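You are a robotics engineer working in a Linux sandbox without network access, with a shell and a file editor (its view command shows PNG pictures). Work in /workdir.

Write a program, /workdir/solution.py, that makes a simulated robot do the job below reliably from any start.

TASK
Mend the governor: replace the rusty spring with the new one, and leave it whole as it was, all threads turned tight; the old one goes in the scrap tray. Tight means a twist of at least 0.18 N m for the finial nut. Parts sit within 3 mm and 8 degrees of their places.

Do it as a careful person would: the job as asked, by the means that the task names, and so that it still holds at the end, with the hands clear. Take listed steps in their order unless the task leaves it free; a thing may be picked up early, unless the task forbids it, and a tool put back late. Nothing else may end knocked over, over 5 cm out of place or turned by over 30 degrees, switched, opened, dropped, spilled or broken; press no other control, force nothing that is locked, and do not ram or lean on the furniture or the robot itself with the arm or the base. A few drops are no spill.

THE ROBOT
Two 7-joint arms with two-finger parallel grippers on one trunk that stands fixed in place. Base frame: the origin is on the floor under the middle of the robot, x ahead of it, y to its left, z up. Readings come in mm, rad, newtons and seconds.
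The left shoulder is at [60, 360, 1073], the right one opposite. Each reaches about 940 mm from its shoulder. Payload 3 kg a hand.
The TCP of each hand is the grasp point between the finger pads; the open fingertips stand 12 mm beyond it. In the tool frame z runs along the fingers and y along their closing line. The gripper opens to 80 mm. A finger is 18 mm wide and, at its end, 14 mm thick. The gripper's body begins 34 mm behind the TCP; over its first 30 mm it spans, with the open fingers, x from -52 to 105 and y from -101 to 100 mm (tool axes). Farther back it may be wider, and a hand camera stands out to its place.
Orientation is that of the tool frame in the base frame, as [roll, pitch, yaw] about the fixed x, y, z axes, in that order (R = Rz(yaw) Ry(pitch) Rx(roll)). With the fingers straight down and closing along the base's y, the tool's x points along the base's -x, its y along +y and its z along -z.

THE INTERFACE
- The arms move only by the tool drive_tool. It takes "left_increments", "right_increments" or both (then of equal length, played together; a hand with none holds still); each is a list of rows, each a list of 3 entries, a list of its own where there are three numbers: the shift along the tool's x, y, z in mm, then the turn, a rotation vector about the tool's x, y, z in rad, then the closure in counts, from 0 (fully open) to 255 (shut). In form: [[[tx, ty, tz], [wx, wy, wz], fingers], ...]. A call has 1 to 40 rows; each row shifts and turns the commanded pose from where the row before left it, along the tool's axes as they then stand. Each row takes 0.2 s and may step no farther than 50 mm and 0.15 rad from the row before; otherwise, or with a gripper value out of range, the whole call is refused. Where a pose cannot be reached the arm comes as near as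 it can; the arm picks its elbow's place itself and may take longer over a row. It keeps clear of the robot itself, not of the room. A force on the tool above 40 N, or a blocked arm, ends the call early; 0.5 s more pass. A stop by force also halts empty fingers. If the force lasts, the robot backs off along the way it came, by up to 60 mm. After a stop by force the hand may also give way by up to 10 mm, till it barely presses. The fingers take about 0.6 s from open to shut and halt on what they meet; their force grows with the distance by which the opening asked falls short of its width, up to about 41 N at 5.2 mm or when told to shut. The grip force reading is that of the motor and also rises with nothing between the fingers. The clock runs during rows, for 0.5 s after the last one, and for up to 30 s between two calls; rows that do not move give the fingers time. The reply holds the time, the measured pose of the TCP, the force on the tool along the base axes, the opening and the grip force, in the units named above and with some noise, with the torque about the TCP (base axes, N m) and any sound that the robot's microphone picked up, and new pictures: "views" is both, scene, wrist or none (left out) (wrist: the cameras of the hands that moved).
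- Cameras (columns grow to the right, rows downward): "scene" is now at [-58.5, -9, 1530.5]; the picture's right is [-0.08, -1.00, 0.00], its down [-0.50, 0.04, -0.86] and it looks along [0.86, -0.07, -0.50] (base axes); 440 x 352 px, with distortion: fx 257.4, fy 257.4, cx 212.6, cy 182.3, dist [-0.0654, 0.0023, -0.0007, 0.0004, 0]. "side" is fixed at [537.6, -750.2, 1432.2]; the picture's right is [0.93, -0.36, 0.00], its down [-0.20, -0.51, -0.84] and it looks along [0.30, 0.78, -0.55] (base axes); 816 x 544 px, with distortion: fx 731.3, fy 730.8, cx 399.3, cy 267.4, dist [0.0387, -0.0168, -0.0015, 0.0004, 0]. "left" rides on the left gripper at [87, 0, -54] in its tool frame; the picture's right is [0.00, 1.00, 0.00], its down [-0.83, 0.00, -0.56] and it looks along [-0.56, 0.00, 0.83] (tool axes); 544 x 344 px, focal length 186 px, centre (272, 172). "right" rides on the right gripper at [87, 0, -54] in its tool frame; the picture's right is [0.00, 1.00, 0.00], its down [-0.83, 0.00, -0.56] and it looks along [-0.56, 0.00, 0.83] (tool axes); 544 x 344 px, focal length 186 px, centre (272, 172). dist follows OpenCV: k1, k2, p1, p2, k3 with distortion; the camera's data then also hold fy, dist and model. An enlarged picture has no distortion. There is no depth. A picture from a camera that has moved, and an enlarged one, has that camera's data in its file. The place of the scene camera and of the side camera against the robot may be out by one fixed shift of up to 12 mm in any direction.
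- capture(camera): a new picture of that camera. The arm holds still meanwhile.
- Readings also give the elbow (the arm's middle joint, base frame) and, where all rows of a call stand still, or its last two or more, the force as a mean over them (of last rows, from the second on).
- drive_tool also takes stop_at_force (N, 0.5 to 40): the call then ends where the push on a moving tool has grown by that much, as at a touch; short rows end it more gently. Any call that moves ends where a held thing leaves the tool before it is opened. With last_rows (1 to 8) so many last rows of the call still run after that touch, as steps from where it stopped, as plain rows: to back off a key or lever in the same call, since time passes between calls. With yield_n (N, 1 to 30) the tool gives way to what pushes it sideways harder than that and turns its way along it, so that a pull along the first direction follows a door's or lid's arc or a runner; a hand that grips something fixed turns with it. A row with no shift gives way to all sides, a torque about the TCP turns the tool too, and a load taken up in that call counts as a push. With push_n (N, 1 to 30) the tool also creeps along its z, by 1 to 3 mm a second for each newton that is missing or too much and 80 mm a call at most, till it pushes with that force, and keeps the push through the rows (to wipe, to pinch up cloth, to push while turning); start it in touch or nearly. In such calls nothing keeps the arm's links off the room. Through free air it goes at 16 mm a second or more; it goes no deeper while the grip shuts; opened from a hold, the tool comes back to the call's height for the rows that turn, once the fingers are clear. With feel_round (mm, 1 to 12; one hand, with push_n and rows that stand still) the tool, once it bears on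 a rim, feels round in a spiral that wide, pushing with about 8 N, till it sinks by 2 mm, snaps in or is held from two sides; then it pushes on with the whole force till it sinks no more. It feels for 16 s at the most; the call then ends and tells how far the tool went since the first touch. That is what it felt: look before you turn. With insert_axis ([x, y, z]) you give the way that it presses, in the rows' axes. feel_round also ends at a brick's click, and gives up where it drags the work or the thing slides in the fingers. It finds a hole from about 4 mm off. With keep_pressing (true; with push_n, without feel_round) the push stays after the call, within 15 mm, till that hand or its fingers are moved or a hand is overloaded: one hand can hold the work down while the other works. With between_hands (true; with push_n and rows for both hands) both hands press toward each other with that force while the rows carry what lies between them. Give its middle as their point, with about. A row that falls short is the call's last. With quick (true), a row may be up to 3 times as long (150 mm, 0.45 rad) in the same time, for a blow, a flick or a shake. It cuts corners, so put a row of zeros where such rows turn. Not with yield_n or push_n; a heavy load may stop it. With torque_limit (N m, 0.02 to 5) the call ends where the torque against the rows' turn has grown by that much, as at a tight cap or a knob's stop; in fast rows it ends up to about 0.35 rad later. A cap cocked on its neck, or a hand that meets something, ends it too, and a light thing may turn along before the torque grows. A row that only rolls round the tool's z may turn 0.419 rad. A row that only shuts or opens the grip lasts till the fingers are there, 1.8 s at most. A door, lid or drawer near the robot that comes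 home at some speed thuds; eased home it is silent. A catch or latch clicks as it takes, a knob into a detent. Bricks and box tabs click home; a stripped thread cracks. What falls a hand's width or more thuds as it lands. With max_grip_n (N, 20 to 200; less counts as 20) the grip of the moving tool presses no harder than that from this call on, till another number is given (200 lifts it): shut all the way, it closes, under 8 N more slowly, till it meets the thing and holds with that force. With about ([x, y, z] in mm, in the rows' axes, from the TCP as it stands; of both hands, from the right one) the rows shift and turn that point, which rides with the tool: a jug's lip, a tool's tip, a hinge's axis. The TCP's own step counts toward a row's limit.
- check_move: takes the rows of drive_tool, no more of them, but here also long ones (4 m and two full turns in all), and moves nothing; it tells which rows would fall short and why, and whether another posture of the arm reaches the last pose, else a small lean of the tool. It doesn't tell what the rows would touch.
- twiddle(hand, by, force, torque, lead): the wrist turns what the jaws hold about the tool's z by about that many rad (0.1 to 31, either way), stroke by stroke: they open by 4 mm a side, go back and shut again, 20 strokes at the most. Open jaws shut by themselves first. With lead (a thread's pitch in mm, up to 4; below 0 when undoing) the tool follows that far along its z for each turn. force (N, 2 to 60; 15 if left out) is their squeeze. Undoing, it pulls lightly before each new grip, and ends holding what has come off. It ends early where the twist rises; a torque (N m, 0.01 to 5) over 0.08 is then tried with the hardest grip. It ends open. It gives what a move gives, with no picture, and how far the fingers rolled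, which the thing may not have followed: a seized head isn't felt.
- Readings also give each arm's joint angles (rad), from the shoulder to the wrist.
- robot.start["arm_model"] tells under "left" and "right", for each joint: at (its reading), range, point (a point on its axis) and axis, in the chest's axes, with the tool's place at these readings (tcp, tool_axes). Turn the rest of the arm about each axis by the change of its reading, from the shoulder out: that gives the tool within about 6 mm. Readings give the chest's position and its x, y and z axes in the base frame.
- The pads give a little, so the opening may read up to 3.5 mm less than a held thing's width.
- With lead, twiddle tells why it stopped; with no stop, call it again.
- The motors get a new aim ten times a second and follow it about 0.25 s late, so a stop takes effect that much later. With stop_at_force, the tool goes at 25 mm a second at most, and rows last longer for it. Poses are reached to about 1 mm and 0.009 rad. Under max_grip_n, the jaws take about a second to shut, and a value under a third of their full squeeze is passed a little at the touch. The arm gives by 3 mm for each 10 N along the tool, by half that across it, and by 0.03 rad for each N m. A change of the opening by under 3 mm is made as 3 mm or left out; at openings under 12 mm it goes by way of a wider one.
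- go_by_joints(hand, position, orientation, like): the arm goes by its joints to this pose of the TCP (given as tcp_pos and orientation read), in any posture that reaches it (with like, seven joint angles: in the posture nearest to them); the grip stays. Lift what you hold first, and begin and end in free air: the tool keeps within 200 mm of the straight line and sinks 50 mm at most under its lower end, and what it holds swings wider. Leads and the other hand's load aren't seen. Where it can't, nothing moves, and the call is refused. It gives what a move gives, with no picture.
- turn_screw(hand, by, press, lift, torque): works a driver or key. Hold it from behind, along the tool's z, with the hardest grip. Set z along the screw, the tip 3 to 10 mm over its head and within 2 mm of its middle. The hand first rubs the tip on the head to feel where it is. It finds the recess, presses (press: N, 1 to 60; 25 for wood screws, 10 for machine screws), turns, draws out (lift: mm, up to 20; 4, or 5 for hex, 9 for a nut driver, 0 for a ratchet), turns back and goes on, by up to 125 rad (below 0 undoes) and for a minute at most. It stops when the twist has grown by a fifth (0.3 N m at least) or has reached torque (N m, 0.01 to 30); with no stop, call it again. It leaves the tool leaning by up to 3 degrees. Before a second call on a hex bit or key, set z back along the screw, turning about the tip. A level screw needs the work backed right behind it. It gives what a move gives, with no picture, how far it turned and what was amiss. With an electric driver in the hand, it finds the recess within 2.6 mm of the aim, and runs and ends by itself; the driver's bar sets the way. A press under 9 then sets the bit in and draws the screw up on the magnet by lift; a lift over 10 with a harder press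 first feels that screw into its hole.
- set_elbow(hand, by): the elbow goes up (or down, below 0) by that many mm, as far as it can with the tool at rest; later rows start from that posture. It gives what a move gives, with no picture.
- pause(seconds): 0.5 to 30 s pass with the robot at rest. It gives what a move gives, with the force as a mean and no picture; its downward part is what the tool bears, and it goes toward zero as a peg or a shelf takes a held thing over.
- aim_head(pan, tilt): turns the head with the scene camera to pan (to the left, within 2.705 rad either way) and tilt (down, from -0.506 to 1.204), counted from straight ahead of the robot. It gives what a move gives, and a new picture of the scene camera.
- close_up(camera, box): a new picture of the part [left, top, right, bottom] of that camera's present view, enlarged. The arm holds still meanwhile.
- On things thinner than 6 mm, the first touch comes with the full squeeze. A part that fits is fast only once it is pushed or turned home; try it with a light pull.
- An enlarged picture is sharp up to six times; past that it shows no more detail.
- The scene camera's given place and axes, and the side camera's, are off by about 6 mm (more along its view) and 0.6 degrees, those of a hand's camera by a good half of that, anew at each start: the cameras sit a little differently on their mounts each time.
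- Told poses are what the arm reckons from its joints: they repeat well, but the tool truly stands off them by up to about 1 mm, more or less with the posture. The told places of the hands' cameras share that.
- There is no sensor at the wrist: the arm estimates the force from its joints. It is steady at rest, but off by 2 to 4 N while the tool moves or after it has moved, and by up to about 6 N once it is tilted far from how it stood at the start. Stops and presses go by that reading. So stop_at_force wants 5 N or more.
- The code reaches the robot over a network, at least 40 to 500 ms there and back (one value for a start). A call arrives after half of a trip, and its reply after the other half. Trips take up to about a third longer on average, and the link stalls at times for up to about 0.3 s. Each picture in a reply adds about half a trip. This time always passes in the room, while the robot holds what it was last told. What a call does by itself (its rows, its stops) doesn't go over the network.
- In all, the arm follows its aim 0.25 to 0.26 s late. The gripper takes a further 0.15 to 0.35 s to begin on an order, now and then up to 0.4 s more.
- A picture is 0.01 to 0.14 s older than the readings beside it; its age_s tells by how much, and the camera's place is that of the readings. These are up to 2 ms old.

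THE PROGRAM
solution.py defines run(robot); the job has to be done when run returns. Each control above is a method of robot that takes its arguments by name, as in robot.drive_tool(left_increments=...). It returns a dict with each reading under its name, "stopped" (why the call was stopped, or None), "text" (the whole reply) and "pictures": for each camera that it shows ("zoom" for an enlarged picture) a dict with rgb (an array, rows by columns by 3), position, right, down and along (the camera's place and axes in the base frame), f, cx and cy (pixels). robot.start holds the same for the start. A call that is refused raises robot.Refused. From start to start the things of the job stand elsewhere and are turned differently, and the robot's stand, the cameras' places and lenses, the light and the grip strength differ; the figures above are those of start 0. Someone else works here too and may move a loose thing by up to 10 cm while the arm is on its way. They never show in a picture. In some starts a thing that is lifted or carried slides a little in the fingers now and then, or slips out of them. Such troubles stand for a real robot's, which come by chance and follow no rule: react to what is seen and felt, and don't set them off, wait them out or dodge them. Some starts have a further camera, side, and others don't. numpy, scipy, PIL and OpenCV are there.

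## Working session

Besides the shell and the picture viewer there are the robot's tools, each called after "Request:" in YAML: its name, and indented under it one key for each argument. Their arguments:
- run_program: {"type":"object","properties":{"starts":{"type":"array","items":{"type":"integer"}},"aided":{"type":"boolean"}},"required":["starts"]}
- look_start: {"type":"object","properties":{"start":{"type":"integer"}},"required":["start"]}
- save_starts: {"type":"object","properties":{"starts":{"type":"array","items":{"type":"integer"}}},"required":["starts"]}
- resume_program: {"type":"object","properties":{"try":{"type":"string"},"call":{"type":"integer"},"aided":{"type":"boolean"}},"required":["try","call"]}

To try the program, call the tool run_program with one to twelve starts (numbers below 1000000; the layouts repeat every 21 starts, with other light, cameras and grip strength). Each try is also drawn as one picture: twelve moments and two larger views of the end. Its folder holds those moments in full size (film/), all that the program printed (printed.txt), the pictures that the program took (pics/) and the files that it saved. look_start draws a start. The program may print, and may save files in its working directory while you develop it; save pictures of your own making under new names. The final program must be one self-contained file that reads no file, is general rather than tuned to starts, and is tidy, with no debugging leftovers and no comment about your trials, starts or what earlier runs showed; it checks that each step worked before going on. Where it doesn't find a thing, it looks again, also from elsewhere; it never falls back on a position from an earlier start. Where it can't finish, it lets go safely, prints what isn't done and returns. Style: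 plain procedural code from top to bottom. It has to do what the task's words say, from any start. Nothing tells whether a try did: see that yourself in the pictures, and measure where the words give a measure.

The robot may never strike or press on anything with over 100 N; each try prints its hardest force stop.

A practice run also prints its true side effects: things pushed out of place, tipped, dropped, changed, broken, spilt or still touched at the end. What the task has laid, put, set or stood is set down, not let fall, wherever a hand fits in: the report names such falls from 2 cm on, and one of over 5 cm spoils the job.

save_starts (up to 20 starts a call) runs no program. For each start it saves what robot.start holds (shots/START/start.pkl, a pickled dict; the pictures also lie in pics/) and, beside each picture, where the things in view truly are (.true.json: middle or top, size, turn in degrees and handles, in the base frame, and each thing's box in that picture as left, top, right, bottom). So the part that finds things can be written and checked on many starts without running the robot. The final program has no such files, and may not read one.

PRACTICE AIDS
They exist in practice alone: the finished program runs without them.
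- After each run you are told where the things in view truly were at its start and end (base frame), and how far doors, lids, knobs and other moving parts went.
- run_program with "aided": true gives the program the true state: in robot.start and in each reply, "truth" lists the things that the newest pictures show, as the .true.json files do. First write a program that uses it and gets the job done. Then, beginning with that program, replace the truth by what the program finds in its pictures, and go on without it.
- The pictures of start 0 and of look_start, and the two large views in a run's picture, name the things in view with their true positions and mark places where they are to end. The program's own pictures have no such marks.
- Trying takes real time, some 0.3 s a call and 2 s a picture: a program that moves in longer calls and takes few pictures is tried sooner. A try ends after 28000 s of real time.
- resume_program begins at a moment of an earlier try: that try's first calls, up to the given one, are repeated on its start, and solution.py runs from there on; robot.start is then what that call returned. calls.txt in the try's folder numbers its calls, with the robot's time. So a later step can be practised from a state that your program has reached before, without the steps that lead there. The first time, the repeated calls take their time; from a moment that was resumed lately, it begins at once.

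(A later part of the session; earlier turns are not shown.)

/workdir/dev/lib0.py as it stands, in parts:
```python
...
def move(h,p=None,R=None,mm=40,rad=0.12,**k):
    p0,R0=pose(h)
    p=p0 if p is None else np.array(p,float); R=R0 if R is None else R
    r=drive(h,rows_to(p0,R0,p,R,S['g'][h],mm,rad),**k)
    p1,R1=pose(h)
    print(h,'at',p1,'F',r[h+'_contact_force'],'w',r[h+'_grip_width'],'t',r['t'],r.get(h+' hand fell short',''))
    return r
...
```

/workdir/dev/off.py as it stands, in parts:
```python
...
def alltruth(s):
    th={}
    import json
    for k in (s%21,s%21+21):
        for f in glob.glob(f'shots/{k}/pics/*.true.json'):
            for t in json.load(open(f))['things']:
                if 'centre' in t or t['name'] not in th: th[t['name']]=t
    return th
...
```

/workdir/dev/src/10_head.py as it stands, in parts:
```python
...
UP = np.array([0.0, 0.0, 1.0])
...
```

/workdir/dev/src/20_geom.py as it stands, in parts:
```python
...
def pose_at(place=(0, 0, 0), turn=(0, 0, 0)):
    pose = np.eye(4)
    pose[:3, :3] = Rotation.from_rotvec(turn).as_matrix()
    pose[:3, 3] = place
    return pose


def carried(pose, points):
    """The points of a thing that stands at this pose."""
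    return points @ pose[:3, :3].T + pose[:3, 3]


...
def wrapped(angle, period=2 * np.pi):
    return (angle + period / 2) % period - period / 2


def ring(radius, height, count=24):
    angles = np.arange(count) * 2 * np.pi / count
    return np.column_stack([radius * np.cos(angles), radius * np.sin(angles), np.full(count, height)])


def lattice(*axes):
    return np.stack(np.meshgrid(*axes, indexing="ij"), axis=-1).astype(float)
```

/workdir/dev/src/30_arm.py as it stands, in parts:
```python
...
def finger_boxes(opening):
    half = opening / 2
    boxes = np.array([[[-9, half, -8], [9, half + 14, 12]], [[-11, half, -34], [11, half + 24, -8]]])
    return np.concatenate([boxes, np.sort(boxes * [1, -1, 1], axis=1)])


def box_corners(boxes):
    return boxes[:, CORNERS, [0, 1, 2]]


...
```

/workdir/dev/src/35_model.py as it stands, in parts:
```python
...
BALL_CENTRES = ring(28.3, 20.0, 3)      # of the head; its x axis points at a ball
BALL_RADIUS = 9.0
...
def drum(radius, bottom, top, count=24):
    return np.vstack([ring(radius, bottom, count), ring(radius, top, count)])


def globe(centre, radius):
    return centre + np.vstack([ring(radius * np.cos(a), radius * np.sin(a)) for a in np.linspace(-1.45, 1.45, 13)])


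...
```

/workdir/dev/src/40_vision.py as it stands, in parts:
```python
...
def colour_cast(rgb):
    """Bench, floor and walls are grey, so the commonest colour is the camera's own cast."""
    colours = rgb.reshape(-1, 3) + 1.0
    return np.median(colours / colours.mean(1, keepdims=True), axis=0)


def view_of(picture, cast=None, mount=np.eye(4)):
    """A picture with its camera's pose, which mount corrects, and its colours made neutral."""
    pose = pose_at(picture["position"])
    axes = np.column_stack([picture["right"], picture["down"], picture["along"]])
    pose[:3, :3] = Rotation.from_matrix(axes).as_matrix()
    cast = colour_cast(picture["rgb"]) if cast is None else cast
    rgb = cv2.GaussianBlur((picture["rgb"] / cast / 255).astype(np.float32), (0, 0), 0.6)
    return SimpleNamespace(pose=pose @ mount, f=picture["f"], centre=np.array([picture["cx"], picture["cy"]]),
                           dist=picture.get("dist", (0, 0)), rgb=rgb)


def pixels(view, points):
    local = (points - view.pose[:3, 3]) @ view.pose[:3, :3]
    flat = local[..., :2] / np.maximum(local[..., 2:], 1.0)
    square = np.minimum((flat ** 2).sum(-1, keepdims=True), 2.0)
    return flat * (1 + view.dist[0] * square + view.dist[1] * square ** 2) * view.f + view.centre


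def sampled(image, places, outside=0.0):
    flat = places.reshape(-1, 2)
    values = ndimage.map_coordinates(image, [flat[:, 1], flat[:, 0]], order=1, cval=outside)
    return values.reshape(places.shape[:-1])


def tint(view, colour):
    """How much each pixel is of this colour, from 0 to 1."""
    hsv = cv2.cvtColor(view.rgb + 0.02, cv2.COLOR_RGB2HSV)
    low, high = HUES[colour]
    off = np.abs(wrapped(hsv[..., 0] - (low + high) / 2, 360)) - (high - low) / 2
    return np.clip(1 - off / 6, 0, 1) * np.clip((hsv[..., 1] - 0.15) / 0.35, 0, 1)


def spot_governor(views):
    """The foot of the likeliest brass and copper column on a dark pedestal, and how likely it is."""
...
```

Request:
run_program:
  starts: [3,10,12,14,18,27,32,37,41]
  aided: true

```text
start 3: the program ran to its end; ended at 69 s after 54 calls; force stops 0; side effects: none; picture: runs/020_start3/film.png
truly, at the start (base frame, mm): spring middle [606.0, -161.0, 751.0], turned 32.0 degrees; governor sleeve middle [545.0, -100.0, 850.0], turned -180.0 degrees; three-ball governor head middle [545.0, -105.0, 886.0], turned -180.0 degrees; finial nut middle [545.0, -100.0, 925.0], turned -180.0 degrees; rusty spring middle [545.0, -100.0, 826.0], turned -180.0 degrees; scrap tray top [551.0, 23.0, 744.0], turned 48.0 degrees; leaflet middle [551.0, -426.0, 873.0], turned -177.0 degrees; scrap tray middle [551.0, 23.0, 752.0], turned 48.0 degrees
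truly, at the end (base frame, mm): spring middle [606.0, -161.0, 751.0], turned 32.0 degrees; governor sleeve middle [545.0, -100.0, 850.0], turned -180.0 degrees; three-ball governor head middle [545.0, -105.0, 886.0], turned -180.0 degrees; finial nut middle [545.0, -100.0, 925.0], turned -180.0 degrees; rusty spring middle [545.0, -100.0, 826.0], turned -180.0 degrees; scrap tray top [551.0, 23.0, 744.0], turned 48.0 degrees; scrap tray middle [551.0, 23.0, 752.0], turned 48.0 degrees; peg board middle [390.0, -65.0, 750.0], turned -180.0 degrees; red handwheel middle [810.0, -125.0, 749.0], turned -180.0 degrees; leaflet middle [551.0, -426.0, 873.0], turned -177.0 degrees; steam whistle middle [814.0, -41.0, 749.0], turned 170.0 degrees; bronze injector middle [814.0, -204.0, 749.0], turned -168.0 degrees; pressure gauge middle [814.0, 50.0, 749.0], turned -172.0 degrees; brown card box right side middle [902.0, -70.0, 741.0], turned to 0.0 degrees (shut 90.0, open 0.0); brown card box right back ear middle [902.0, -158.0, 741.0], turned to 0.0 degrees (shut 90.0, open 0.0); brown card box right front ear middle [902.0, 20.0, 741.0], turned to -0.0 degrees (shut 90.0, open 0.0)
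truly, parts that move: brown card box right side turns from 90 (shut) to 0 (open) degrees: 0 at the start, 0 to 0 on the way, 0 at the end; brown card box right back ear turns from 90 (shut) to 0 (open) degrees: 0 at the start, 0 to 0 on the way, 0 at the end; brown card box right front ear turns from 90 (shut) to 0 (open) degrees: -0 at the start, -0 to -0 on the way, -0 at the end

start 10: the program ran to its end; ended at 49 s after 52 calls; force stops 0; side effects: none; picture: runs/020_start10/film.png
truly, at the start (base frame, mm): spring middle [459.0, -171.0, 754.0], turned -156.0 degrees; governor sleeve middle [545.0, -100.0, 850.0], turned -180.0 degrees; three-ball governor head middle [545.0, -105.0, 886.0], turned -180.0 degrees; finial nut middle [545.0, -100.0, 925.0], turned -180.0 degrees; rusty spring middle [545.0, -100.0, 826.0], turned -180.0 degrees; scrap tray top [577.0, 3.0, 744.0], turned -95.0 degrees; leaflet middle [546.0, -339.0, 873.0], turned -178.0 degrees; scrap tray middle [577.0, 3.0, 752.0], turned -95.0 degrees
truly, at the end (base frame, mm): spring middle [459.0, -171.0, 754.0], turned -156.0 degrees; governor sleeve middle [545.0, -100.0, 850.0], turned -180.0 degrees; three-ball governor head middle [545.0, -105.0, 886.0], turned -180.0 degrees; finial nut middle [545.0, -100.0, 925.0], turned -180.0 degrees; rusty spring middle [545.0, -100.0, 826.0], turned -180.0 degrees; scrap tray top [577.0, 3.0, 744.0], turned -95.0 degrees; scrap tray middle [577.0, 3.0, 752.0], turned -95.0 degrees; leaflet middle [546.0, -339.0, 873.0], turned -178.0 degrees; peg board middle [390.0, -65.0, 750.0], turned -180.0 degrees; red handwheel middle [810.0, -125.0, 749.0], turned -180.0 degrees; steam whistle middle [814.0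, -40.0, 749.0], turned 170.0 degrees; bronze injector middle [814.0, -204.0, 749.0], turned -168.0 degrees; pressure gauge middle [814.0, 50.0, 749.0], turned -172.0 degrees; brown card box right side middle [902.0, -70.0, 741.0], turned to 0.0 degrees (shut 90.0, open 0.0); brown card box right back ear middle [902.0, -158.0, 741.0], turned to 0.0 degrees (shut 90.0, open 0.0)
truly, parts that move: brown card box right side turns from 90 (shut) to 0 (open) degrees: 0 at the start, 0 to 0 on the way, 0 at the end; brown card box right back ear turns from 90 (shut) to 0 (open) degrees: 0 at the start, 0 to 0 on the way, 0 at the end

start 12: the program ran to its end; ended at 65 s after 53 calls; force stops 0; side effects: none; picture: runs/020_start12/film.png
truly, at the start (base frame, mm): spring middle [681.0, -125.0, 762.0], turned -176.0 degrees; governor sleeve middle [750.0, -5.0, 850.0], turned -90.0 degrees; three-ball governor head middle [755.0, -5.0, 886.0], turned -90.0 degrees; finial nut middle [750.0, -5.0, 925.0], turned -90.0 degrees; rusty spring middle [750.0, -5.0, 826.0], turned -90.0 degrees; scrap tray top [685.0, 145.0, 744.0], turned -90.0 degrees
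truly, at the end (base frame, mm): spring middle [681.0, -125.0, 762.0], turned -176.0 degrees; governor sleeve middle [750.0, -5.0, 850.0], turned -90.0 degrees; three-ball governor head middle [755.0, -5.0, 886.0], turned -90.0 degrees; finial nut middle [750.0, -5.0, 925.0], turned -90.0 degrees; rusty spring middle [750.0, -5.0, 826.0], turned -90.0 degrees; scrap tray top [685.0, 145.0, 744.0], turned -90.0 degrees; peg board middle [703.0, -129.0, 750.0], turned -71.0 degrees; scrap tray middle [685.0, 145.0, 752.0], turned -90.0 degrees; leaflet middle [1004.0, -1.0, 873.0], turned -92.0 degrees; red handwheel middle [775.0, 260.0, 749.0], turned -90.0 degrees; steam whistle middle [691.0, 263.0, 749.0], turned -100.0 degrees; bronze injector middle [854.0, 263.0, 749.0], turned -78.0 degrees; pressure gauge middle [600.0, 264.0, 749.0], turned -82.0 degrees; brown card box right side middle [720.0, 352.0, 741.0], turned to 0.0 degrees (shut 90.0, open 0.0); brown card box right back ear middle [808.0, 352.0, 741.0], turned to 0.0 degrees (shut 90.0, open 0.0); brown card box right front ear middle [630.0, 352.0, 741.0], turned to -0.0 degrees (shut 90.0, open 0.0)
truly, parts that move: brown card box right side turns from 90 (shut) to 0 (open) degrees: 0 at the start, 0 to 0 on the way, 0 at the end; brown card box right front ear turns from 90 (shut) to 0 (open) degrees: -0 at the start, -0 to -0 on the way, -0 at the end; brown card box right back ear turns from 90 (shut) to 0 (open) degrees: 0 at the start, 0 to 0 on the way, 0 at the end

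start 14: the program ran to its end; ended at 50 s after 54 calls; force stops 0; side effects: none; picture: runs/020_start14/film.png
truly, at the start (base frame, mm): spring middle [679.0, -54.0, 751.0], turned 86.0 degrees; governor sleeve middle [750.0, -105.0, 850.0], turned -90.0 degrees; three-ball governor head middle [755.0, -105.0, 886.0], turned -90.0 degrees; finial nut middle [750.0, -105.0, 925.0], turned -90.0 degrees; rusty spring middle [750.0, -105.0, 826.0], turned -90.0 degrees; scrap tray top [685.0, 45.0, 744.0], turned -90.0 degrees; pressure gauge middle [600.0, 164.0, 749.0], turned -82.0 degrees
truly, at the end (base frame, mm): spring middle [679.0, -54.0, 751.0], turned 86.0 degrees; governor sleeve middle [750.0, -105.0, 850.0], turned -90.0 degrees; three-ball governor head middle [755.0, -105.0, 886.0], turned -90.0 degrees; finial nut middle [750.0, -105.0, 925.0], turned -90.0 degrees; rusty spring middle [750.0, -105.0, 826.0], turned -90.0 degrees; scrap tray top [685.0, 45.0, 744.0], turned -90.0 degrees; peg board middle [715.0, -260.0, 750.0], turned -90.0 degrees; scrap tray middle [685.0, 45.0, 752.0], turned -90.0 degrees; leaflet middle [1010.0, -99.0, 873.0], turned -86.0 degrees; red handwheel middle [775.0, 160.0, 749.0], turned -90.0 degrees; steam whistle middle [691.0, 163.0, 749.0], turned -100.0 degrees; bronze injector middle [854.0, 163.0, 749.0], turned -78.0 degrees; pressure gauge middle [600.0, 164.0, 749.0], turned -82.0 degrees; brown card box right side middle [720.0, 252.0, 741.0], turned to 0.0 degrees (shut 90.0, open 0.0); brown card box right back ear middle [808.0, 252.0, 741.0], turned to 0.0 degrees (shut 90.0, open 0.0); brown card box right front ear middle [630.0, 252.0, 741.0], turned to -0.0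 degrees (shut 90.0, open 0.0)
truly, parts that move: brown card box right side turns from 90 (shut) to 0 (open) degrees: 0 at the start, 0 to 0 on the way, 0 at the end; brown card box right back ear turns from 90 (shut) to 0 (open) degrees: 0 at the start, 0 to 0 on the way, 0 at the end; brown card box right front ear turns from 90 (shut) to 0 (open) degrees: -0 at the start, -0 to -0 on the way, -0 at the end

start 18: the program ran to its end; ended at 70 s after 54 calls; force stops 0; side effects: none; picture: runs/020_start18/film.png
truly, at the start (base frame, mm): spring middle [738.0, 29.0, 762.0], turned 31.0 degrees; governor sleeve middle [750.0, -5.0, 850.0], turned -90.0 degrees; three-ball governor head middle [755.0, -5.0, 886.0], turned -90.0 degrees; finial nut middle [750.0, -5.0, 925.0], turned -90.0 degrees; rusty spring middle [750.0, -5.0, 826.0], turned -90.0 degrees; scrap tray top [615.0, -8.0, 744.0], turned -165.0 degrees; pressure gauge middle [600.0, 264.0, 749.0], turned -82.0 degrees; steam whistle middle [691.0, 263.0, 749.0], turned -100.0 degrees; brown card box right front ear middle [630.0, 352.0, 741.0], turned to -0.0 degrees (shut 90.0, open 0.0); brown card box right side middle [720.0, 352.0, 741.0], turned to 0.0 degrees (shut 90.0, open 0.0); red handwheel middle [775.0, 260.0, 749.0], turned -90.0 degrees
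truly, at the end (base frame, mm): spring middle [738.0, 29.0, 762.0], turned 31.0 degrees; governor sleeve middle [750.0, -5.0, 850.0], turned -90.0 degrees; three-ball governor head middle [755.0, -5.0, 886.0], turned -90.0 degrees; finial nut middle [750.0, -5.0, 925.0], turned -90.0 degrees; rusty spring middle [750.0, -5.0, 826.0], turned -90.0 degrees; scrap tray top [615.0, -8.0, 744.0], turned -165.0 degrees; scrap tray middle [615.0, -8.0, 752.0], turned -165.0 degrees; peg board middle [715.0, -160.0, 750.0], turned -90.0 degrees; leaflet middle [1029.0, -4.0, 873.0], turned -97.0 degrees; red handwheel middle [775.0, 260.0, 749.0], turned -90.0 degrees; steam whistle middle [691.0, 263.0, 749.0], turned -100.0 degrees; bronze injector middle [854.0, 263.0, 749.0], turned -78.0 degrees; pressure gauge middle [600.0, 264.0, 749.0], turned -82.0 degrees; brown card box right side middle [720.0, 352.0, 741.0], turned to 0.0 degrees (shut 90.0, open 0.0); brown card box right back ear middle [808.0, 352.0, 741.0], turned to 0.0 degrees (shut 90.0, open 0.0); brown card box right front ear middle [630.0, 352.0, 741.0], turned to -0.0 degrees (shut 90.0, open 0.0)
truly, parts that move: brown card box right front ear turns from 90 (shut) to 0 (open) degrees: -0 at the start, -0 to -0 on the way, -0 at the end; brown card box right side turns from 90 (shut) to 0 (open) degrees: 0 at the start, 0 to 0 on the way, 0 at the end; brown card box right back ear turns from 90 (shut) to 0 (open) degrees: 0 at the start, 0 to 0 on the way, 0 at the end

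start 27: the program ran to its end; ended at 72 s after 54 calls; force stops 0; side effects: none; picture: runs/020_start27/film.png
truly, at the start (base frame, mm): spring middle [473.0, 2.0, 754.0], turned -69.0 degrees; governor sleeve middle [545.0, -50.0, 850.0], turned -180.0 degrees; three-ball governor head middle [545.0, -55.0, 886.0], turned -180.0 degrees; finial nut middle [545.0, -50.0, 925.0], turned -180.0 degrees; rusty spring middle [545.0, -50.0, 826.0], turned -180.0 degrees; scrap tray top [695.0, 15.0, 744.0], turned -180.0 degrees; leaflet middle [546.0, -267.0, 873.0], turned -179.0 degrees
truly, at the end (base frame, mm): spring middle [473.0, 2.0, 754.0], turned -69.0 degrees; governor sleeve middle [545.0, -50.0, 850.0], turned -180.0 degrees; three-ball governor head middle [545.0, -55.0, 886.0], turned -180.0 degrees; finial nut middle [545.0, -50.0, 925.0], turned -180.0 degrees; rusty spring middle [545.0, -50.0, 826.0], turned -180.0 degrees; scrap tray top [695.0, 15.0, 744.0], turned -180.0 degrees; leaflet middle [546.0, -267.0, 873.0], turned -179.0 degrees; peg board middle [390.0, -15.0, 750.0], turned -180.0 degrees; scrap tray middle [695.0, 15.0, 752.0], turned -180.0 degrees; red handwheel middle [810.0, -75.0, 749.0], turned -180.0 degrees; steam whistle middle [814.0, 10.0, 749.0], turned 170.0 degrees; bronze injector middle [814.0, -154.0, 749.0], turned -168.0 degrees; pressure gauge middle [814.0, 100.0, 749.0], turned -172.0 degrees; brown card box right side middle [902.0, -20.0, 741.0], turned to 0.0 degrees (shut 90.0, open 0.0); brown card box right back ear middle [902.0, -108.0, 741.0], turned to 0.0 degrees (shut 90.0, open 0.0); brown card box right front ear middle [902.0, 70.0, 741.0], turned to -0.0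 degrees (shut 90.0, open 0.0)
truly, parts that move: brown card box right side turns from 90 (shut) to 0 (open) degrees: 0 at the start, 0 to 0 on the way, 0 at the end; brown card box right back ear turns from 90 (shut) to 0 (open) degrees: 0 at the start, 0 to 0 on the way, 0 at the end; brown card box right front ear turns from 90 (shut) to 0 (open) degrees: -0 at the start, -0 to -0 on the way, -0 at the end

start 32: the program ran to its end; ended at 50 s after 54 calls; force stops 0; side effects: none; picture: runs/020_start32/film.png
truly, at the start (base frame, mm): spring middle [245.0, -103.0, 754.0], turned 144.0 degrees; governor sleeve middle [445.0, -200.0, 850.0], turned -180.0 degrees; three-ball governor head middle [445.0, -205.0, 886.0], turned -180.0 degrees; finial nut middle [445.0, -200.0, 925.0], turned -180.0 degrees; rusty spring middle [445.0, -200.0, 826.0], turned -180.0 degrees; scrap tray top [402.0, -85.0, 744.0], turned 6.0 degrees; leaflet middle [446.0, -492.0, 873.0], turned -178.0 degrees
truly, at the end (base frame, mm): spring middle [245.0, -103.0, 754.0], turned 144.0 degrees; governor sleeve middle [445.0, -200.0, 850.0], turned -180.0 degrees; three-ball governor head middle [445.0, -205.0, 886.0], turned -180.0 degrees; finial nut middle [445.0, -200.0, 925.0], turned -180.0 degrees; rusty spring middle [445.0, -200.0, 826.0], turned -180.0 degrees; scrap tray top [402.0, -85.0, 744.0], turned 6.0 degrees; scrap tray middle [402.0, -85.0, 752.0], turned 6.0 degrees; peg board middle [290.0, -165.0, 750.0], turned -180.0 degrees; leaflet middle [446.0, -492.0, 873.0], turned -178.0 degrees; red handwheel middle [710.0, -225.0, 749.0], turned -180.0 degrees; steam whistle middle [714.0, -141.0, 749.0], turned 170.0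 degrees; bronze injector middle [714.0, -304.0, 749.0], turned -168.0 degrees; pressure gauge middle [714.0, -50.0, 749.0], turned -172.0 degrees; brown card box right side middle [802.0, -170.0, 741.0], turned to 0.0 degrees (shut 90.0, open 0.0); brown card box right back ear middle [802.0, -258.0, 741.0], turned to 0.0 degrees (shut 90.0, open 0.0); brown card box right front ear middle [802.0, -80.0, 741.0], turned to -0.0 degrees (shut 90.0, open 0.0)
truly, parts that move: brown card box right side turns from 90 (shut) to 0 (open) degrees: 0 at the start, 0 to 0 on the way, 0 at the end; brown card box right back ear turns from 90 (shut) to 0 (open) degrees: 0 at the start, 0 to 0 on the way, 0 at the end; brown card box right front ear turns from 90 (shut) to 0 (open) degrees: -0 at the start, -0 to -0 on the way, -0 at the end

start 37: the program ran to its end; ended at 68 s after 54 calls; force stops 0; side effects: none; picture: runs/020_start37/film.png
truly, at the start (base frame, mm): spring middle [638.0, -60.0, 751.0], turned -48.0 degrees; governor sleeve middle [750.0, 95.0, 850.0], turned -90.0 degrees; three-ball governor head middle [755.0, 95.0, 886.0], turned -90.0 degrees; finial nut middle [750.0, 95.0, 925.0], turned -90.0 degrees; rusty spring middle [750.0, 95.0, 826.0], turned -90.0 degrees; scrap tray top [620.0, 95.0, 744.0], turned -7.0 degrees; pressure gauge middle [600.0, 364.0, 749.0], turned -82.0 degrees; steam whistle middle [691.0, 363.0, 749.0], turned -100.0 degrees; brown card box right front ear middle [630.0, 452.0, 741.0], turned to -0.0 degrees (shut 90.0, open 0.0); red handwheel middle [775.0, 360.0, 749.0], turned -90.0 degrees; brown card box right side middle [720.0, 452.0, 741.0], turned to 0.0 degrees (shut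 90.0, open 0.0); scrap tray middle [620.0, 95.0, 752.0], turned -7.0 degrees
truly, at the end (base frame, mm): spring middle [638.0, -60.0, 751.0], turned -48.0 degrees; governor sleeve middle [750.0, 95.0, 850.0], turned -90.0 degrees; three-ball governor head middle [755.0, 95.0, 886.0], turned -90.0 degrees; finial nut middle [750.0, 95.0, 925.0], turned -90.0 degrees; rusty spring middle [750.0, 95.0, 826.0], turned -90.0 degrees; scrap tray top [620.0, 95.0, 744.0], turned -7.0 degrees; scrap tray middle [620.0, 95.0, 752.0], turned -7.0 degrees; peg board middle [768.0, -39.0, 750.0], turned -101.0 degrees; leaflet middle [1017.0, 100.0, 873.0], turned -92.0 degrees; red handwheel middle [775.0, 360.0, 749.0], turned -90.0 degrees; steam whistle middle [691.0, 363.0, 749.0], turned -100.0 degrees; bronze injector middle [854.0, 363.0, 749.0], turned -78.0 degrees; pressure gauge middle [600.0, 364.0, 749.0], turned -82.0 degrees; brown card box right side middle [720.0, 452.0, 741.0], turned to 0.0 degrees (shut 90.0, open 0.0); brown card box right back ear middle [808.0, 452.0, 741.0], turned to 0.0 degrees (shut 90.0, open 0.0); brown card box right front ear middle [630.0, 452.0, 741.0], turned to -0.0 degrees (shut 90.0, open 0.0)
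truly, parts that move: brown card box right front ear turns from 90 (shut) to 0 (open) degrees: -0 at the start, -0 to -0 on the way, -0 at the end; brown card box right side turns from 90 (shut) to 0 (open) degrees: 0 at the start, 0 to 0 on the way, 0 at the end; brown card box right back ear turns from 90 (shut) to 0 (open) degrees: 0 at the start, 0 to 0 on the way, 0 at the end

start 41: the program ran to its end; ended at 51 s after 54 calls; force stops 0; side effects: none; picture: runs/020_start41/film.png
truly, at the start (base frame, mm): spring middle [659.0, 32.0, 762.0], turned 94.0 degrees; governor sleeve middle [750.0, 195.0, 850.0], turned -90.0 degrees; three-ball governor head middle [755.0, 195.0, 886.0], turned -90.0 degrees; finial nut middle [750.0, 195.0, 925.0], turned -90.0 degrees; rusty spring middle [750.0, 195.0, 826.0], turned -90.0 degrees; scrap tray top [639.0, 172.0, 744.0], turned 98.0 degrees; pressure gauge middle [600.0, 464.0, 749.0], turned -82.0 degrees
truly, at the end (base frame, mm): spring middle [659.0, 32.0, 762.0], turned 94.0 degrees; governor sleeve middle [750.0, 195.0, 850.0], turned -90.0 degrees; three-ball governor head middle [755.0, 195.0, 886.0], turned -90.0 degrees; finial nut middle [750.0, 195.0, 925.0], turned -90.0 degrees; rusty spring middle [750.0, 195.0, 826.0], turned -90.0 degrees; scrap tray top [639.0, 172.0, 744.0], turned 98.0 degrees; scrap tray middle [639.0, 172.0, 752.0], turned 98.0 degrees; peg board middle [693.0, 50.0, 750.0], turned -89.0 degrees; leaflet middle [995.0, 201.0, 873.0], turned -86.0 degrees; red handwheel middle [775.0, 460.0, 749.0], turned -90.0 degrees; steam whistle middle [691.0, 464.0, 749.0], turned -100.0 degrees; bronze injector middle [854.0, 464.0, 749.0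], turned -78.0 degrees; pressure gauge middle [600.0, 464.0, 749.0], turned -82.0 degrees; brown card box right side middle [720.0, 552.0, 741.0], turned to 0.0 degrees (shut 90.0, open 0.0); brown card box right back ear middle [808.0, 552.0, 741.0], turned to 0.0 degrees (shut 90.0, open 0.0)
truly, parts that move: brown card box right side turns from 90 (shut) to 0 (open) degrees: 0 at the start, 0 to 0 on the way, 0 at the end; brown card box right back ear turns from 90 (shut) to 0 (open) degrees: 0 at the start, 0 to 0 on the way, 0 at the end
```

```bash
cd /workdir; cat > dev/src/42_fit.py <<'E'


# ---------------------------------------------------------------- laying models over pictures

def sight(view, colour, pieces, covers, place):
    """A model to be found in a view: its convex pieces, those that may hide them, and place(state) its pose."""
    layers = np.dstack([tint(view, colour), view.rgb]).astype(np.float32)
    return SimpleNamespace(view=view, layers=layers, pieces=pieces, covers=covers, place=place)


def outline(seen, pose):
    """Points of the model that lie on its free outline in the picture, and the outward normals there."""
    shapes = [carried(pose, piece) for piece in seen.pieces + seen.covers] + seen.view.covers
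    hulls = []
    for shape in shapes:
        flat = pixels(seen.view, shape)
        order = cv2.convexHull(flat.astype(np.float32), returnPoints=False).ravel()
        sides = flat[np.roll(order, -1)] - flat[order]
        lengths = np.linalg.norm(sides, axis=1) + 1e-9
        hulls.append((order, flat[order], sides[:, ::-1] * [1, -1] / lengths[:, None], lengths))
    points, normals = [], []
    for piece, (order, _, outward, lengths) in zip(seen.pieces, hulls):
        run = np.concatenate([[0], np.cumsum(lengths)])
        stops = np.linspace(0, run[-1], int(np.clip(run[-1] / 3, 24, 120)), endpoint=False)
        along = np.column_stack([np.interp(stops, run, column) for column in piece[np.append(order, order[0])].T])
        places = pixels(seen.view, carried(pose, along))
        free = ((places > 3) & (places < np.array(seen.layers.shape[1::-1]) - 4)).all(1)
        for other, corners, sides, _ in hulls:
            if other is not order:
                free &= (places @ sides.T - (corners * sides).sum(1)).max(1) > 1.5
        points.append(along[free])
        normals.append(outward[np.searchsorted(run, stops, "right") - 1][free])
    return np.vstack(points), np.vstack(normals)


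def edges(seen, places, normals, reach):
    """For each place the offset of the best edge along its normal (pixels), and how clear that edge is."""
    step = max(0.6, reach / 12)
    count = int(reach / step) + 4
    offsets = np.arange(-count, count + 1) * step
    lines = (places[:, None] + offsets[:, None] * normals[:, None]).astype(np.float32)
    profiles = cv2.remap(seen.layers, lines[..., 0], lines[..., 1], cv2.INTER_LINEAR, borderMode=cv2.BORDER_REPLICATE)
    drop = ndimage.correlate1d(profiles, [0.2, 0.4, 0.4, 0, -0.4, -0.4, -0.2], axis=1)[:, 3:-3]
    contrast = np.linalg.norm(drop[..., 1:], axis=2) / (profiles[:, 3:-3, 1:].mean(2).mean(1, keepdims=True) + 0.2)
    strength = np.maximum(drop[..., 0] + 0.5 * np.tanh(contrast), 0)
    best = (strength * np.exp(-0.4 * (offsets[3:-3] / reach) ** 2))[:, 1:-1].argmax(1) + 1
    before, peak, after = (strength[np.arange(len(best)), best + k] for k in (-1, 0, 1))
    fraction = np.clip(0.5 * (after - before) / np.maximum(2 * peak - before - after, 1e-6), -1, 1)
    return offsets[3:-3][best] + fraction * step, peak


def fit(sights, state, spread, reaches):
    """Moves the state till the outlines lie on edges, seeking them within each reach (mm) in turn.

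    spread says how far each entry may be expected to move. Returns the state and the share of
    the outlines that was found.
    """
    first, spread = np.array(state, float), np.array(spread, float)
    state, found = first.copy(), 0.0
    for reach in reaches:
        errors, rates, weights, slack = [], [], [], []
        for seen in sights:
            pose = seen.place(state)
            points, normals = outline(seen, pose)
            if len(points) < 5:
                continue
            places = pixels(seen.view, carried(pose, points))
            scale = seen.view.f / max((carried(pose, points.mean(0)) - seen.view.pose[:3, 3]) @ seen.view.pose[:3, 2], 20)
            offsets, strength = edges(seen, places, normals, max(reach * scale, 2.0))
            nudged = [pixels(seen.view, carried(seen.place(state + nudge), points)) for nudge in np.diag(spread / 100)]
            rates.append(((np.array(nudged) - places) * normals).sum(2).T * 100 / scale)
            errors.append(offsets / scale)
            weights.append(np.clip(strength / 0.5, 0, 1) ** 2)
            slack.append(np.full(len(points), 0.25 + 0.5 / scale))
        if not errors:
            return state, 0.0
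        errors, rates, weights, slack = (np.concatenate(rows) for rows in (errors, rates, weights, slack))
        step = np.zeros(len(state))
        for width in (1.0, 0.5, 0.25, 0.15):
            trust = weights / (1 + ((errors - rates @ step) / np.maximum(width * reach, slack / 2)) ** 2) ** 2
            trust = trust / (4 * slack) ** 2
            step = np.linalg.solve(rates.T * trust @ rates + np.eye(len(state)),
                                   rates.T * trust @ errors - (state - first) / spread)
        state += step * spread
        found = np.mean((np.abs(errors - rates @ step) < slack) * weights)
    return state, found
E
cat > dev/vis.py <<'E'
exec(open('dev/off.py').read())
def draw(seen,state,col=(0,255,0),im=None):
    if im is None: im=np.ascontiguousarray((np.clip(seen.view.rgb,0,1)*255).astype(np.uint8)[:,:,::-1])
    pose=seen.place(state); pts,n=outline(seen,pose)
    for p in pixels(seen.view,carried(pose,pts)): cv2.circle(im,(int(round(p[0]*16)),int(round(p[1]*16))),12,col,-1,cv2.LINE_AA,4)
    return im
def mosaic(ims,nc,out='v/a.png',sc=1):
    ims=[cv2.resize(i,None,fx=sc,fy=sc,interpolation=cv2.INTER_AREA) for i in ims]
    H=max(i.shape[0] for i in ims); W=max(i.shape[1] for i in ims)
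    ims=[cv2.copyMakeBorder(i,0,H-i.shape[0],0,W-i.shape[1],0) for i in ims]
    while len(ims)%nc: ims.append(np.zeros_like(ims[0]))
    cv2.imwrite(out,np.vstack([np.hstack(ims[i:i+nc]) for i in range(0,len(ims),nc)]))
def surveys():
    for f in sorted(glob.glob('runs/0[12][90]_start*/survey.pkl')):
        s=int(f.split('start')[1].split('/')[0]); yield s,pickle.load(open(f,'rb')),alltruth(s)
def wview(rec,key,cast,mount=np.eye(4)):
    v=view_of(rec[key],cast,mount); v.covers=[carried(rec['tool'],c) for c in box_corners(finger_boxes(float(rec['width'])))]; return v
E
cat > dev/t_gov.py <<'E'
exec(open('dev/vis.py').read())
ims=[]
for s,D,T in surveys():
    sh=D['shots']; cast=np.median([colour_cast(r['full']['rgb']) for r in sh[:4]],0)
    foot,_=spot_governor([view_of(D['start']['pictures'][c]) for c in('scene','left','right')])
    t0=time.time()
    views=[wview(r,'full',cast) for r in sh[:4]]
    grid=foot+lattice(np.arange(-24,25,3),np.arange(-24,25,3),np.arange(-45,46,4)).reshape(-1,3)
    yaws=np.radians(np.arange(0,120,6))
    maps=[cv2.GaussianBlur(tint(v,'brass'),(0,0),3) for v in views]
    def brass(off): return np.mean([sampled(m,pixels(v,grid+off)) for v,m in zip(views,maps)],0)
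    nut=brass(UP*182)
    sc=np.array([nut*np.prod([brass(b) for b in carried(pose_at(UP*120,UP*y),BALL_CENTRES)],0) for y in yaws])
    k,i=np.unravel_index(sc.argmax(),sc.shape); G=np.array([*T['finial nut']['centre'][:2],740]); ty=np.radians(T['finial nut']['yaw']+90)
    st=np.r_[grid[i],yaws[k],np.zeros(6)]
    line=f"{s:2d} coarse {grid[i]-G} {np.degrees(wrapped(yaws[k]-ty,2*np.pi/3)):.0f} {sc.max():.2f} {time.time()-t0:.1f}s"
    pieces=[globe(c+UP*120,BALL_RADIUS) for c in BALL_CENTRES]+[drum(13.3,172,186,48)]
    covers=[drum(12.5,158,172),drum(7,128,160),drum(13.5,100,128),drum(11.5,72,100),drum(17.5,64,72),np.vstack([ring(8.5,186),ring(5.5,193),[[0,0,198.5]]])]
    def mk(v):
        return sight(v,'brass',pieces,covers,lambda x: v.pose@np.linalg.inv(v.pose@pose_at(x[4:7],x[7:10]))@pose_at(x[:3],UP*x[3]))
    for name,recs in(('4',sh[4:8]),('6',sh[4:])):
        ss=[mk(wview(r,'zoom',cast)) for r in recs]
        x,found=fit(ss,st,[5,5,10,0.1,3,3,3,.005,.005,.005],[7,5,3,2,1,1,1])
        line+=f"\n    {name} {x[:3]-G} yaw {np.degrees(wrapped(x[3]-ty,2*np.pi/3)):.1f} cam {x[4:7]} {np.degrees(x[7:])} found {found:.2f} {time.time()-t0:.1f}s"
    print(line)
    if s in(1,18): ims+=[draw(q,x) for q in ss]
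mosaic(ims,3)
E
sed -i 's/dist=picture.get("dist", (0, 0)), rgb=rgb)/dist=picture.get("dist", (0, 0)), rgb=rgb, covers=[])/' dev/src/40_vision.py; python3 dev/t_gov.py
```

```text
 0 coarse [ 1.  0. -4.] 0 0.71 0.1s
    4 [ 0.71 -0.26 -3.8 ] yaw 0.1 cam [-0.1  -0.92 -0.64] [0.06 0.   0.  ] found 0.78 0.3s
    6 [ 0.57 -0.3  -0.76] yaw 0.0 cam [ 0.16  0.78 -2.91] [ 0.07 -0.05 -0.02] found 0.76 0.4s
 1 coarse [-1.  1. -6.] 0 0.64 0.2s
    4 [ 0.11  0.59 -5.51] yaw 0.1 cam [-2.01 -0.48 -0.25] [ 0.02 -0.04  0.01] found 0.70 0.3s
    6 [ 0.15  0.72 -0.79] yaw 0.1 cam [-2.07  2.19 -3.95] [ 0.03 -0.01 -0.06] found 0.73 0.5s
 4 coarse [ 0.  1. -6.] 0 0.73 0.2s
    4 [-0.14  0.62 -5.64] yaw 0.1 cam [ 0.99 -0.68 -0.43] [ 0.04 -0.   -0.02] found 0.69 0.3s
    6 [-0.34  0.6  -1.53] yaw 0.2 cam [ 1.    1.39 -3.37] [ 0.01  0.01 -0.06] found 0.69 0.5s
10 coarse [  4.  -2. -20.] 0 0.64 0.1s
    4 [-0.33 -0.21 -3.07] yaw -0.3 cam [0.55 2.5  3.55] [-0.06 -0.01 -0.02] found 0.74 0.2s
    6 [-0.35 -0.02 -0.71] yaw -0.1 cam [0.61 3.82 1.88] [-0.04 -0.   -0.11] found 0.72 0.4s
12 coarse [-2.  2. 12.] 0 0.68 0.2s
    4 [0.22 0.23 4.49] yaw -0.1 cam [-0.96 -1.69 -1.97] [ 0.12 -0.04 -0.02] found 0.71 0.3s
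    6 [ 0.23  0.18 -0.57] yaw -0.1 cam [-1.04 -4.27  2.08] [ 0.18 -0.03  0.03] found 0.71 0.5s
14 coarse [ 0. -1.  0.] 0 0.47 0.1s
    4 [ 1.19  0.01 -3.59] yaw -0.3 cam [-4.17 -2.21 -1.89] [ 0.16 -0.17 -0.04] found 0.72 0.3s
    6 [ 0.79  0.16 -0.66] yaw -0.1 cam [-4.15 -0.48 -3.62] [ 0.2  -0.13 -0.22] found 0.71 0.5s
18 coarse [1. 0. 4.] 0 0.75 0.1s
    4 [ 0.99 -0.62  7.42] yaw -0.5 cam [-0.29  1.03  1.21] [-0.   -0.06 -0.04] found 0.70 0.3s
    6 [ 0.69 -0.53  0.07] yaw -0.3 cam [-0.35 -2.65  7.66] [ 0.13 -0.   -0.19] found 0.69 0.4s
27 coarse [  5.  -3. -15.] 0 0.72 0.2s
    4 [ 0.42 -1.05 -1.6 ] yaw -0.3 cam [0.13 1.62 2.55] [-0.02 -0.   -0.01] found 0.73 0.3s
    6 [ 0.47 -0.68 -1.09] yaw -0.1 cam [0.34 1.71 2.64] [-0.02  0.   -0.24] found 0.70 0.5s
 3 coarse [ 3. -2. -7.] 0 0.68 0.2s
    4 [ 0.73 -1.6  -1.74] yaw -0.4 cam [0.29 0.09 0.62] [-0.01 -0.04 -0.04] found 0.72 0.3s
    6 [ 0.81 -1.32 -0.47] yaw -0.1 cam [ 0.39  0.64 -0.22] [-0.03 -0.02 -0.27] found 0.71 0.5s
32 coarse [ 2.  0. -6.] 0 0.70 0.1s
    4 [0.81 0.66 0.09] yaw -0.2 cam [0.3  1.28 1.5 ] [-0.01  0.11  0.07] found 0.67 0.3s
    6 [ 0.8   0.86 -0.55] yaw 0.0 cam [0.22 0.77 2.42] [-0.02  0.15 -0.  ] found 0.67 0.4s
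37 coarse [  5.  -4. -17.] 0 0.64 0.2s
    4 [ 0.63 -0.84  1.36] yaw 0.0 cam [0.27 3.3  4.2 ] [-0.17 -0.03 -0.02] found 0.78 0.3s
    6 [ 0.06 -0.82 -0.98] yaw -0.1 cam [0.17 1.75 7.45] [-0.14 -0.03  0.11] found 0.76 0.5s
41 coarse [ 1. -2. -7.] 0 0.53 0.2s
    4 [ 0.84 -1.14 -3.93] yaw -0.2 cam [-3.38  0.44  0.63] [-0.   -0.07  0.01] found 0.71 0.3s
    6 [ 0.54 -0.94 -0.65] yaw -0.2 cam [-3.33  2.02 -1.24] [-0.02 -0.05 -0.06] found 0.74 0.4s
```

View /workdir/v/a.png

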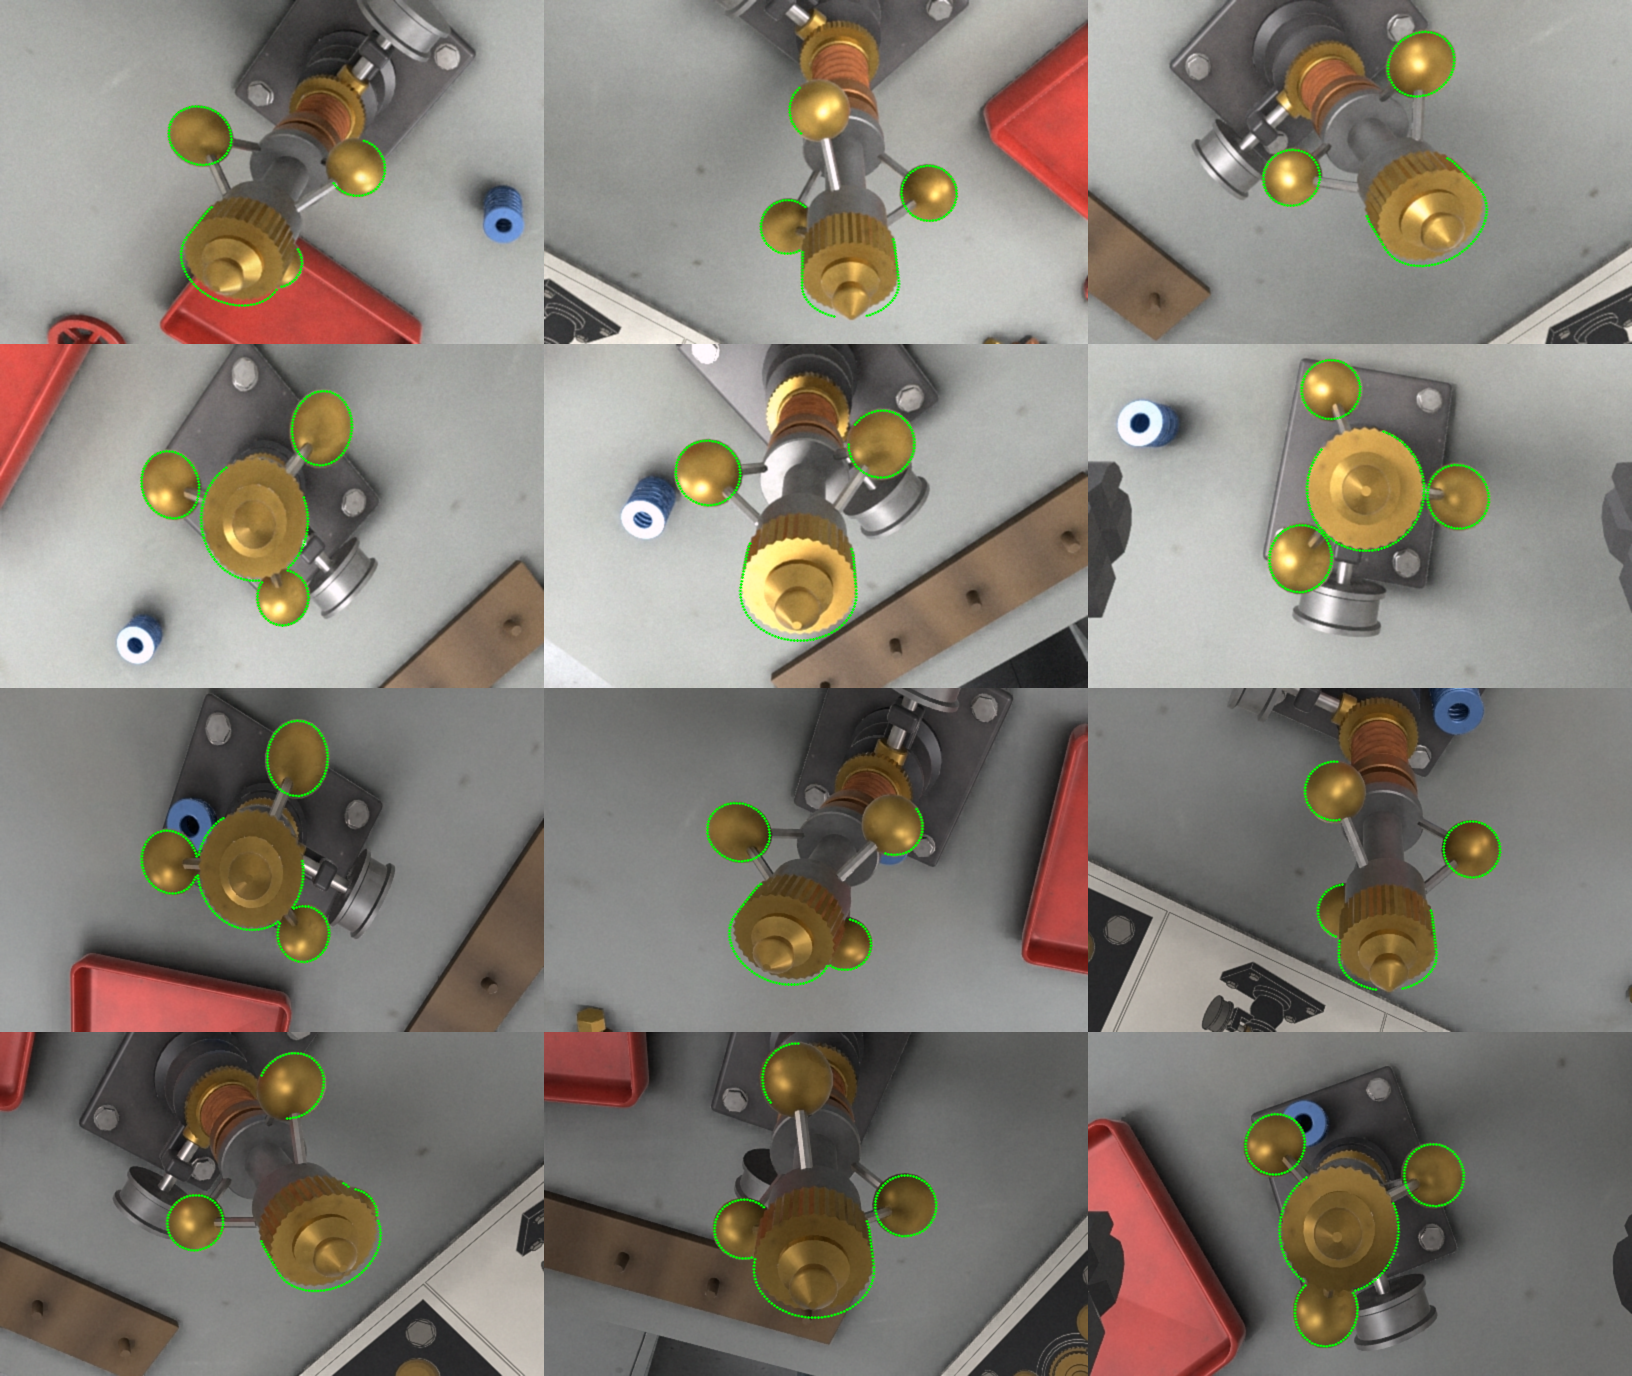

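```bash
cd /workdir; cat > dev/t_dim.py <<'E'
exec(open('dev/vis.py').read())
ims=[]; R=[]
def aff(t,s): m=np.diag([*s,1.0]); m[:3,3]=t; return m
for s,D,T in surveys():
    sh=D['shots']; cast=np.median([colour_cast(r['full']['rgb']) for r in sh[:4]],0)
    G=np.array([*T['finial nut']['centre'][:2],740]); ty=np.radians(T['finial nut']['yaw']+90)
    balls=[globe(c+UP*120,BALL_RADIUS) for c in BALL_CENTRES]; nut=drum(13.3,172,184,48)
    covers=[drum(12.5,158,172),drum(7,128,160),drum(13.5,100,128),drum(11.5,72,100),drum(17.5,64,72),np.vstack([ring(8.5,185),ring(5.5,193),[[0,0,198.5]]])]
    vs=[wview(r,'zoom',cast) for r in sh[4:]]
    def base(v,x): return v.pose@np.linalg.inv(v.pose@pose_at(x[4:7],x[7:10]))@pose_at(x[:3],UP*x[3])
    x,found=fit([sight(v,'brass',balls+[nut],covers,lambda x,v=v:base(v,x)) for v in vs],np.r_[G,ty,np.zeros(6)],[5,5,10,0.1,3,3,3,.005,.005,.005],[9,7,5,3,2,1,1])
    ss=[]
    for v in vs:
        for k,c in enumerate(BALL_CENTRES+UP*120):
            ss.append(sight(v,'brass',[balls[k]],covers+[nut]+balls[:k]+balls[k+1:],lambda x,v=v,c=c:base(v,x)@aff(c*[1+x[10]/28.3,1+x[10]/28.3,1]+UP*x[11],[1+x[12]/9]*3)@aff(-c,[1,1,1])))
        ss.append(sight(v,'brass',[nut],covers+balls,lambda x,v=v:base(v,x)@aff(UP*(172+x[15]),[1+x[13]/13.3,1+x[13]/13.3,1+x[14]/12])@aff(-UP*172,[1,1,1])))
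    x[2]=740
    y,found=fit(ss,np.r_[x,np.zeros(6)],[5,5,0.1,0.1,3,3,3,.005,.005,.005,1,2,1,1,2,0.01],[2,2,1,1,1])
    print(s,y[:3]-G,'R z r nr ntop',y[10:15]+[28.3,20,9,13.3,12],np.degrees(y[7:10]),round(found,2)); R.append(y[10:15]+[28.3,20,9,13.3,12])
    if s in(18,10):
        for v in (vs[2],vs[4]):
            im=np.ascontiguousarray((np.clip(v.rgb*1.3,0,1)*255).astype(np.uint8)[:,:,::-1]); im=cv2.resize(im,None,fx=2,fy=2,interpolation=cv2.INTER_CUBIC); P=base(v,y)
            for r,z in((13.3,172),(13.3,184),(8,186),(5,192),(12,160),(13,126),(13,120),(13,100),(11,72),(17,69),(22,14),(.3,198)):
                cv2.polylines(im,[((pixels(v,carried(P,ring(r,z,48)))*2+.5)*16).astype(np.int32)],True,(0,255,0),1,cv2.LINE_AA,4)
            St=P@pose_at(turn=-UP*np.pi/2)
            for pts in (np.array([[45,35,8],[45,-35,8],[-45,-35,8],[-45,35,8.]]),ring(21,0,48)[:,[2,0,1]]+[44,0,53],ring(21,0,48)[:,[2,0,1]]+[60,0,53]):
                cv2.polylines(im,[((pixels(v,carried(St,pts))*2+.5)*16).astype(np.int32)],True,(255,0,255),1,cv2.LINE_AA,4)
            ims.append(im)
print(np.mean(R,0),np.std(R,0)); mosaic(ims,2)
E
python3 dev/t_dim.py
```

```text
0 [ 0.28 -0.47 -0.  ] R z r nr ntop [28.   20.25  9.1  13.34 11.08] [ 0.08 -0.04  0.06] 0.94
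1 [-0.01  0.83 -0.  ] R z r nr ntop [28.03 19.64  9.15 13.38 10.5 ] [ 0.15  0.02 -0.01] 0.94
4 [-0.51  0.42 -0.  ] R z r nr ntop [27.99 19.66  9.13 13.24 10.67] [ 0.01 -0.03 -0.02] 0.94
10 [-0.71  0.13  0.  ] R z r nr ntop [27.98 20.59  9.15 13.33 11.48] [-0.08 -0.13 -0.09] 0.95
12 [ 0.06  0.28 -0.  ] R z r nr ntop [28.04 19.68  9.13 13.32 10.75] [ 0.28 -0.02  0.04] 0.94
14 [ 0.45 -0.   -0.  ] R z r nr ntop [27.95 20.62  9.03 13.22 11.3 ] [ 0.4  -0.07 -0.17] 0.91
18 [ 0.51 -0.56 -0.  ] R z r nr ntop [28.   20.33  9.14 13.3  11.4 ] [ 0.19  0.08 -0.22] 0.93
27 [ 0.11 -0.51 -0.  ] R z r nr ntop [27.96 20.28  9.11 13.32 11.14] [-0.1  -0.02 -0.19] 0.88
3 [ 0.61 -1.18  0.  ] R z r nr ntop [28.03 20.6   9.09 13.29 11.6 ] [-0.15 -0.05 -0.29] 0.92
32 [ 0.79  1.08 -0.  ] R z r nr ntop [28.   20.03  9.12 13.35 10.93] [0.01 0.35 0.04] 0.91
37 [-0.34 -0.78 -0.  ] R z r nr ntop [28.03 20.11  9.09 13.31 11.05] [-0.18 -0.15  0.11] 0.91
41 [ 0.16 -0.86 -0.  ] R z r nr ntop [28.05 20.2   9.08 13.3  10.97] [ 0.12 -0.   -0.1 ] 0.92
[28.01 20.17  9.11 13.31 11.07] [0.03 0.34 0.03 0.04 0.32]
```

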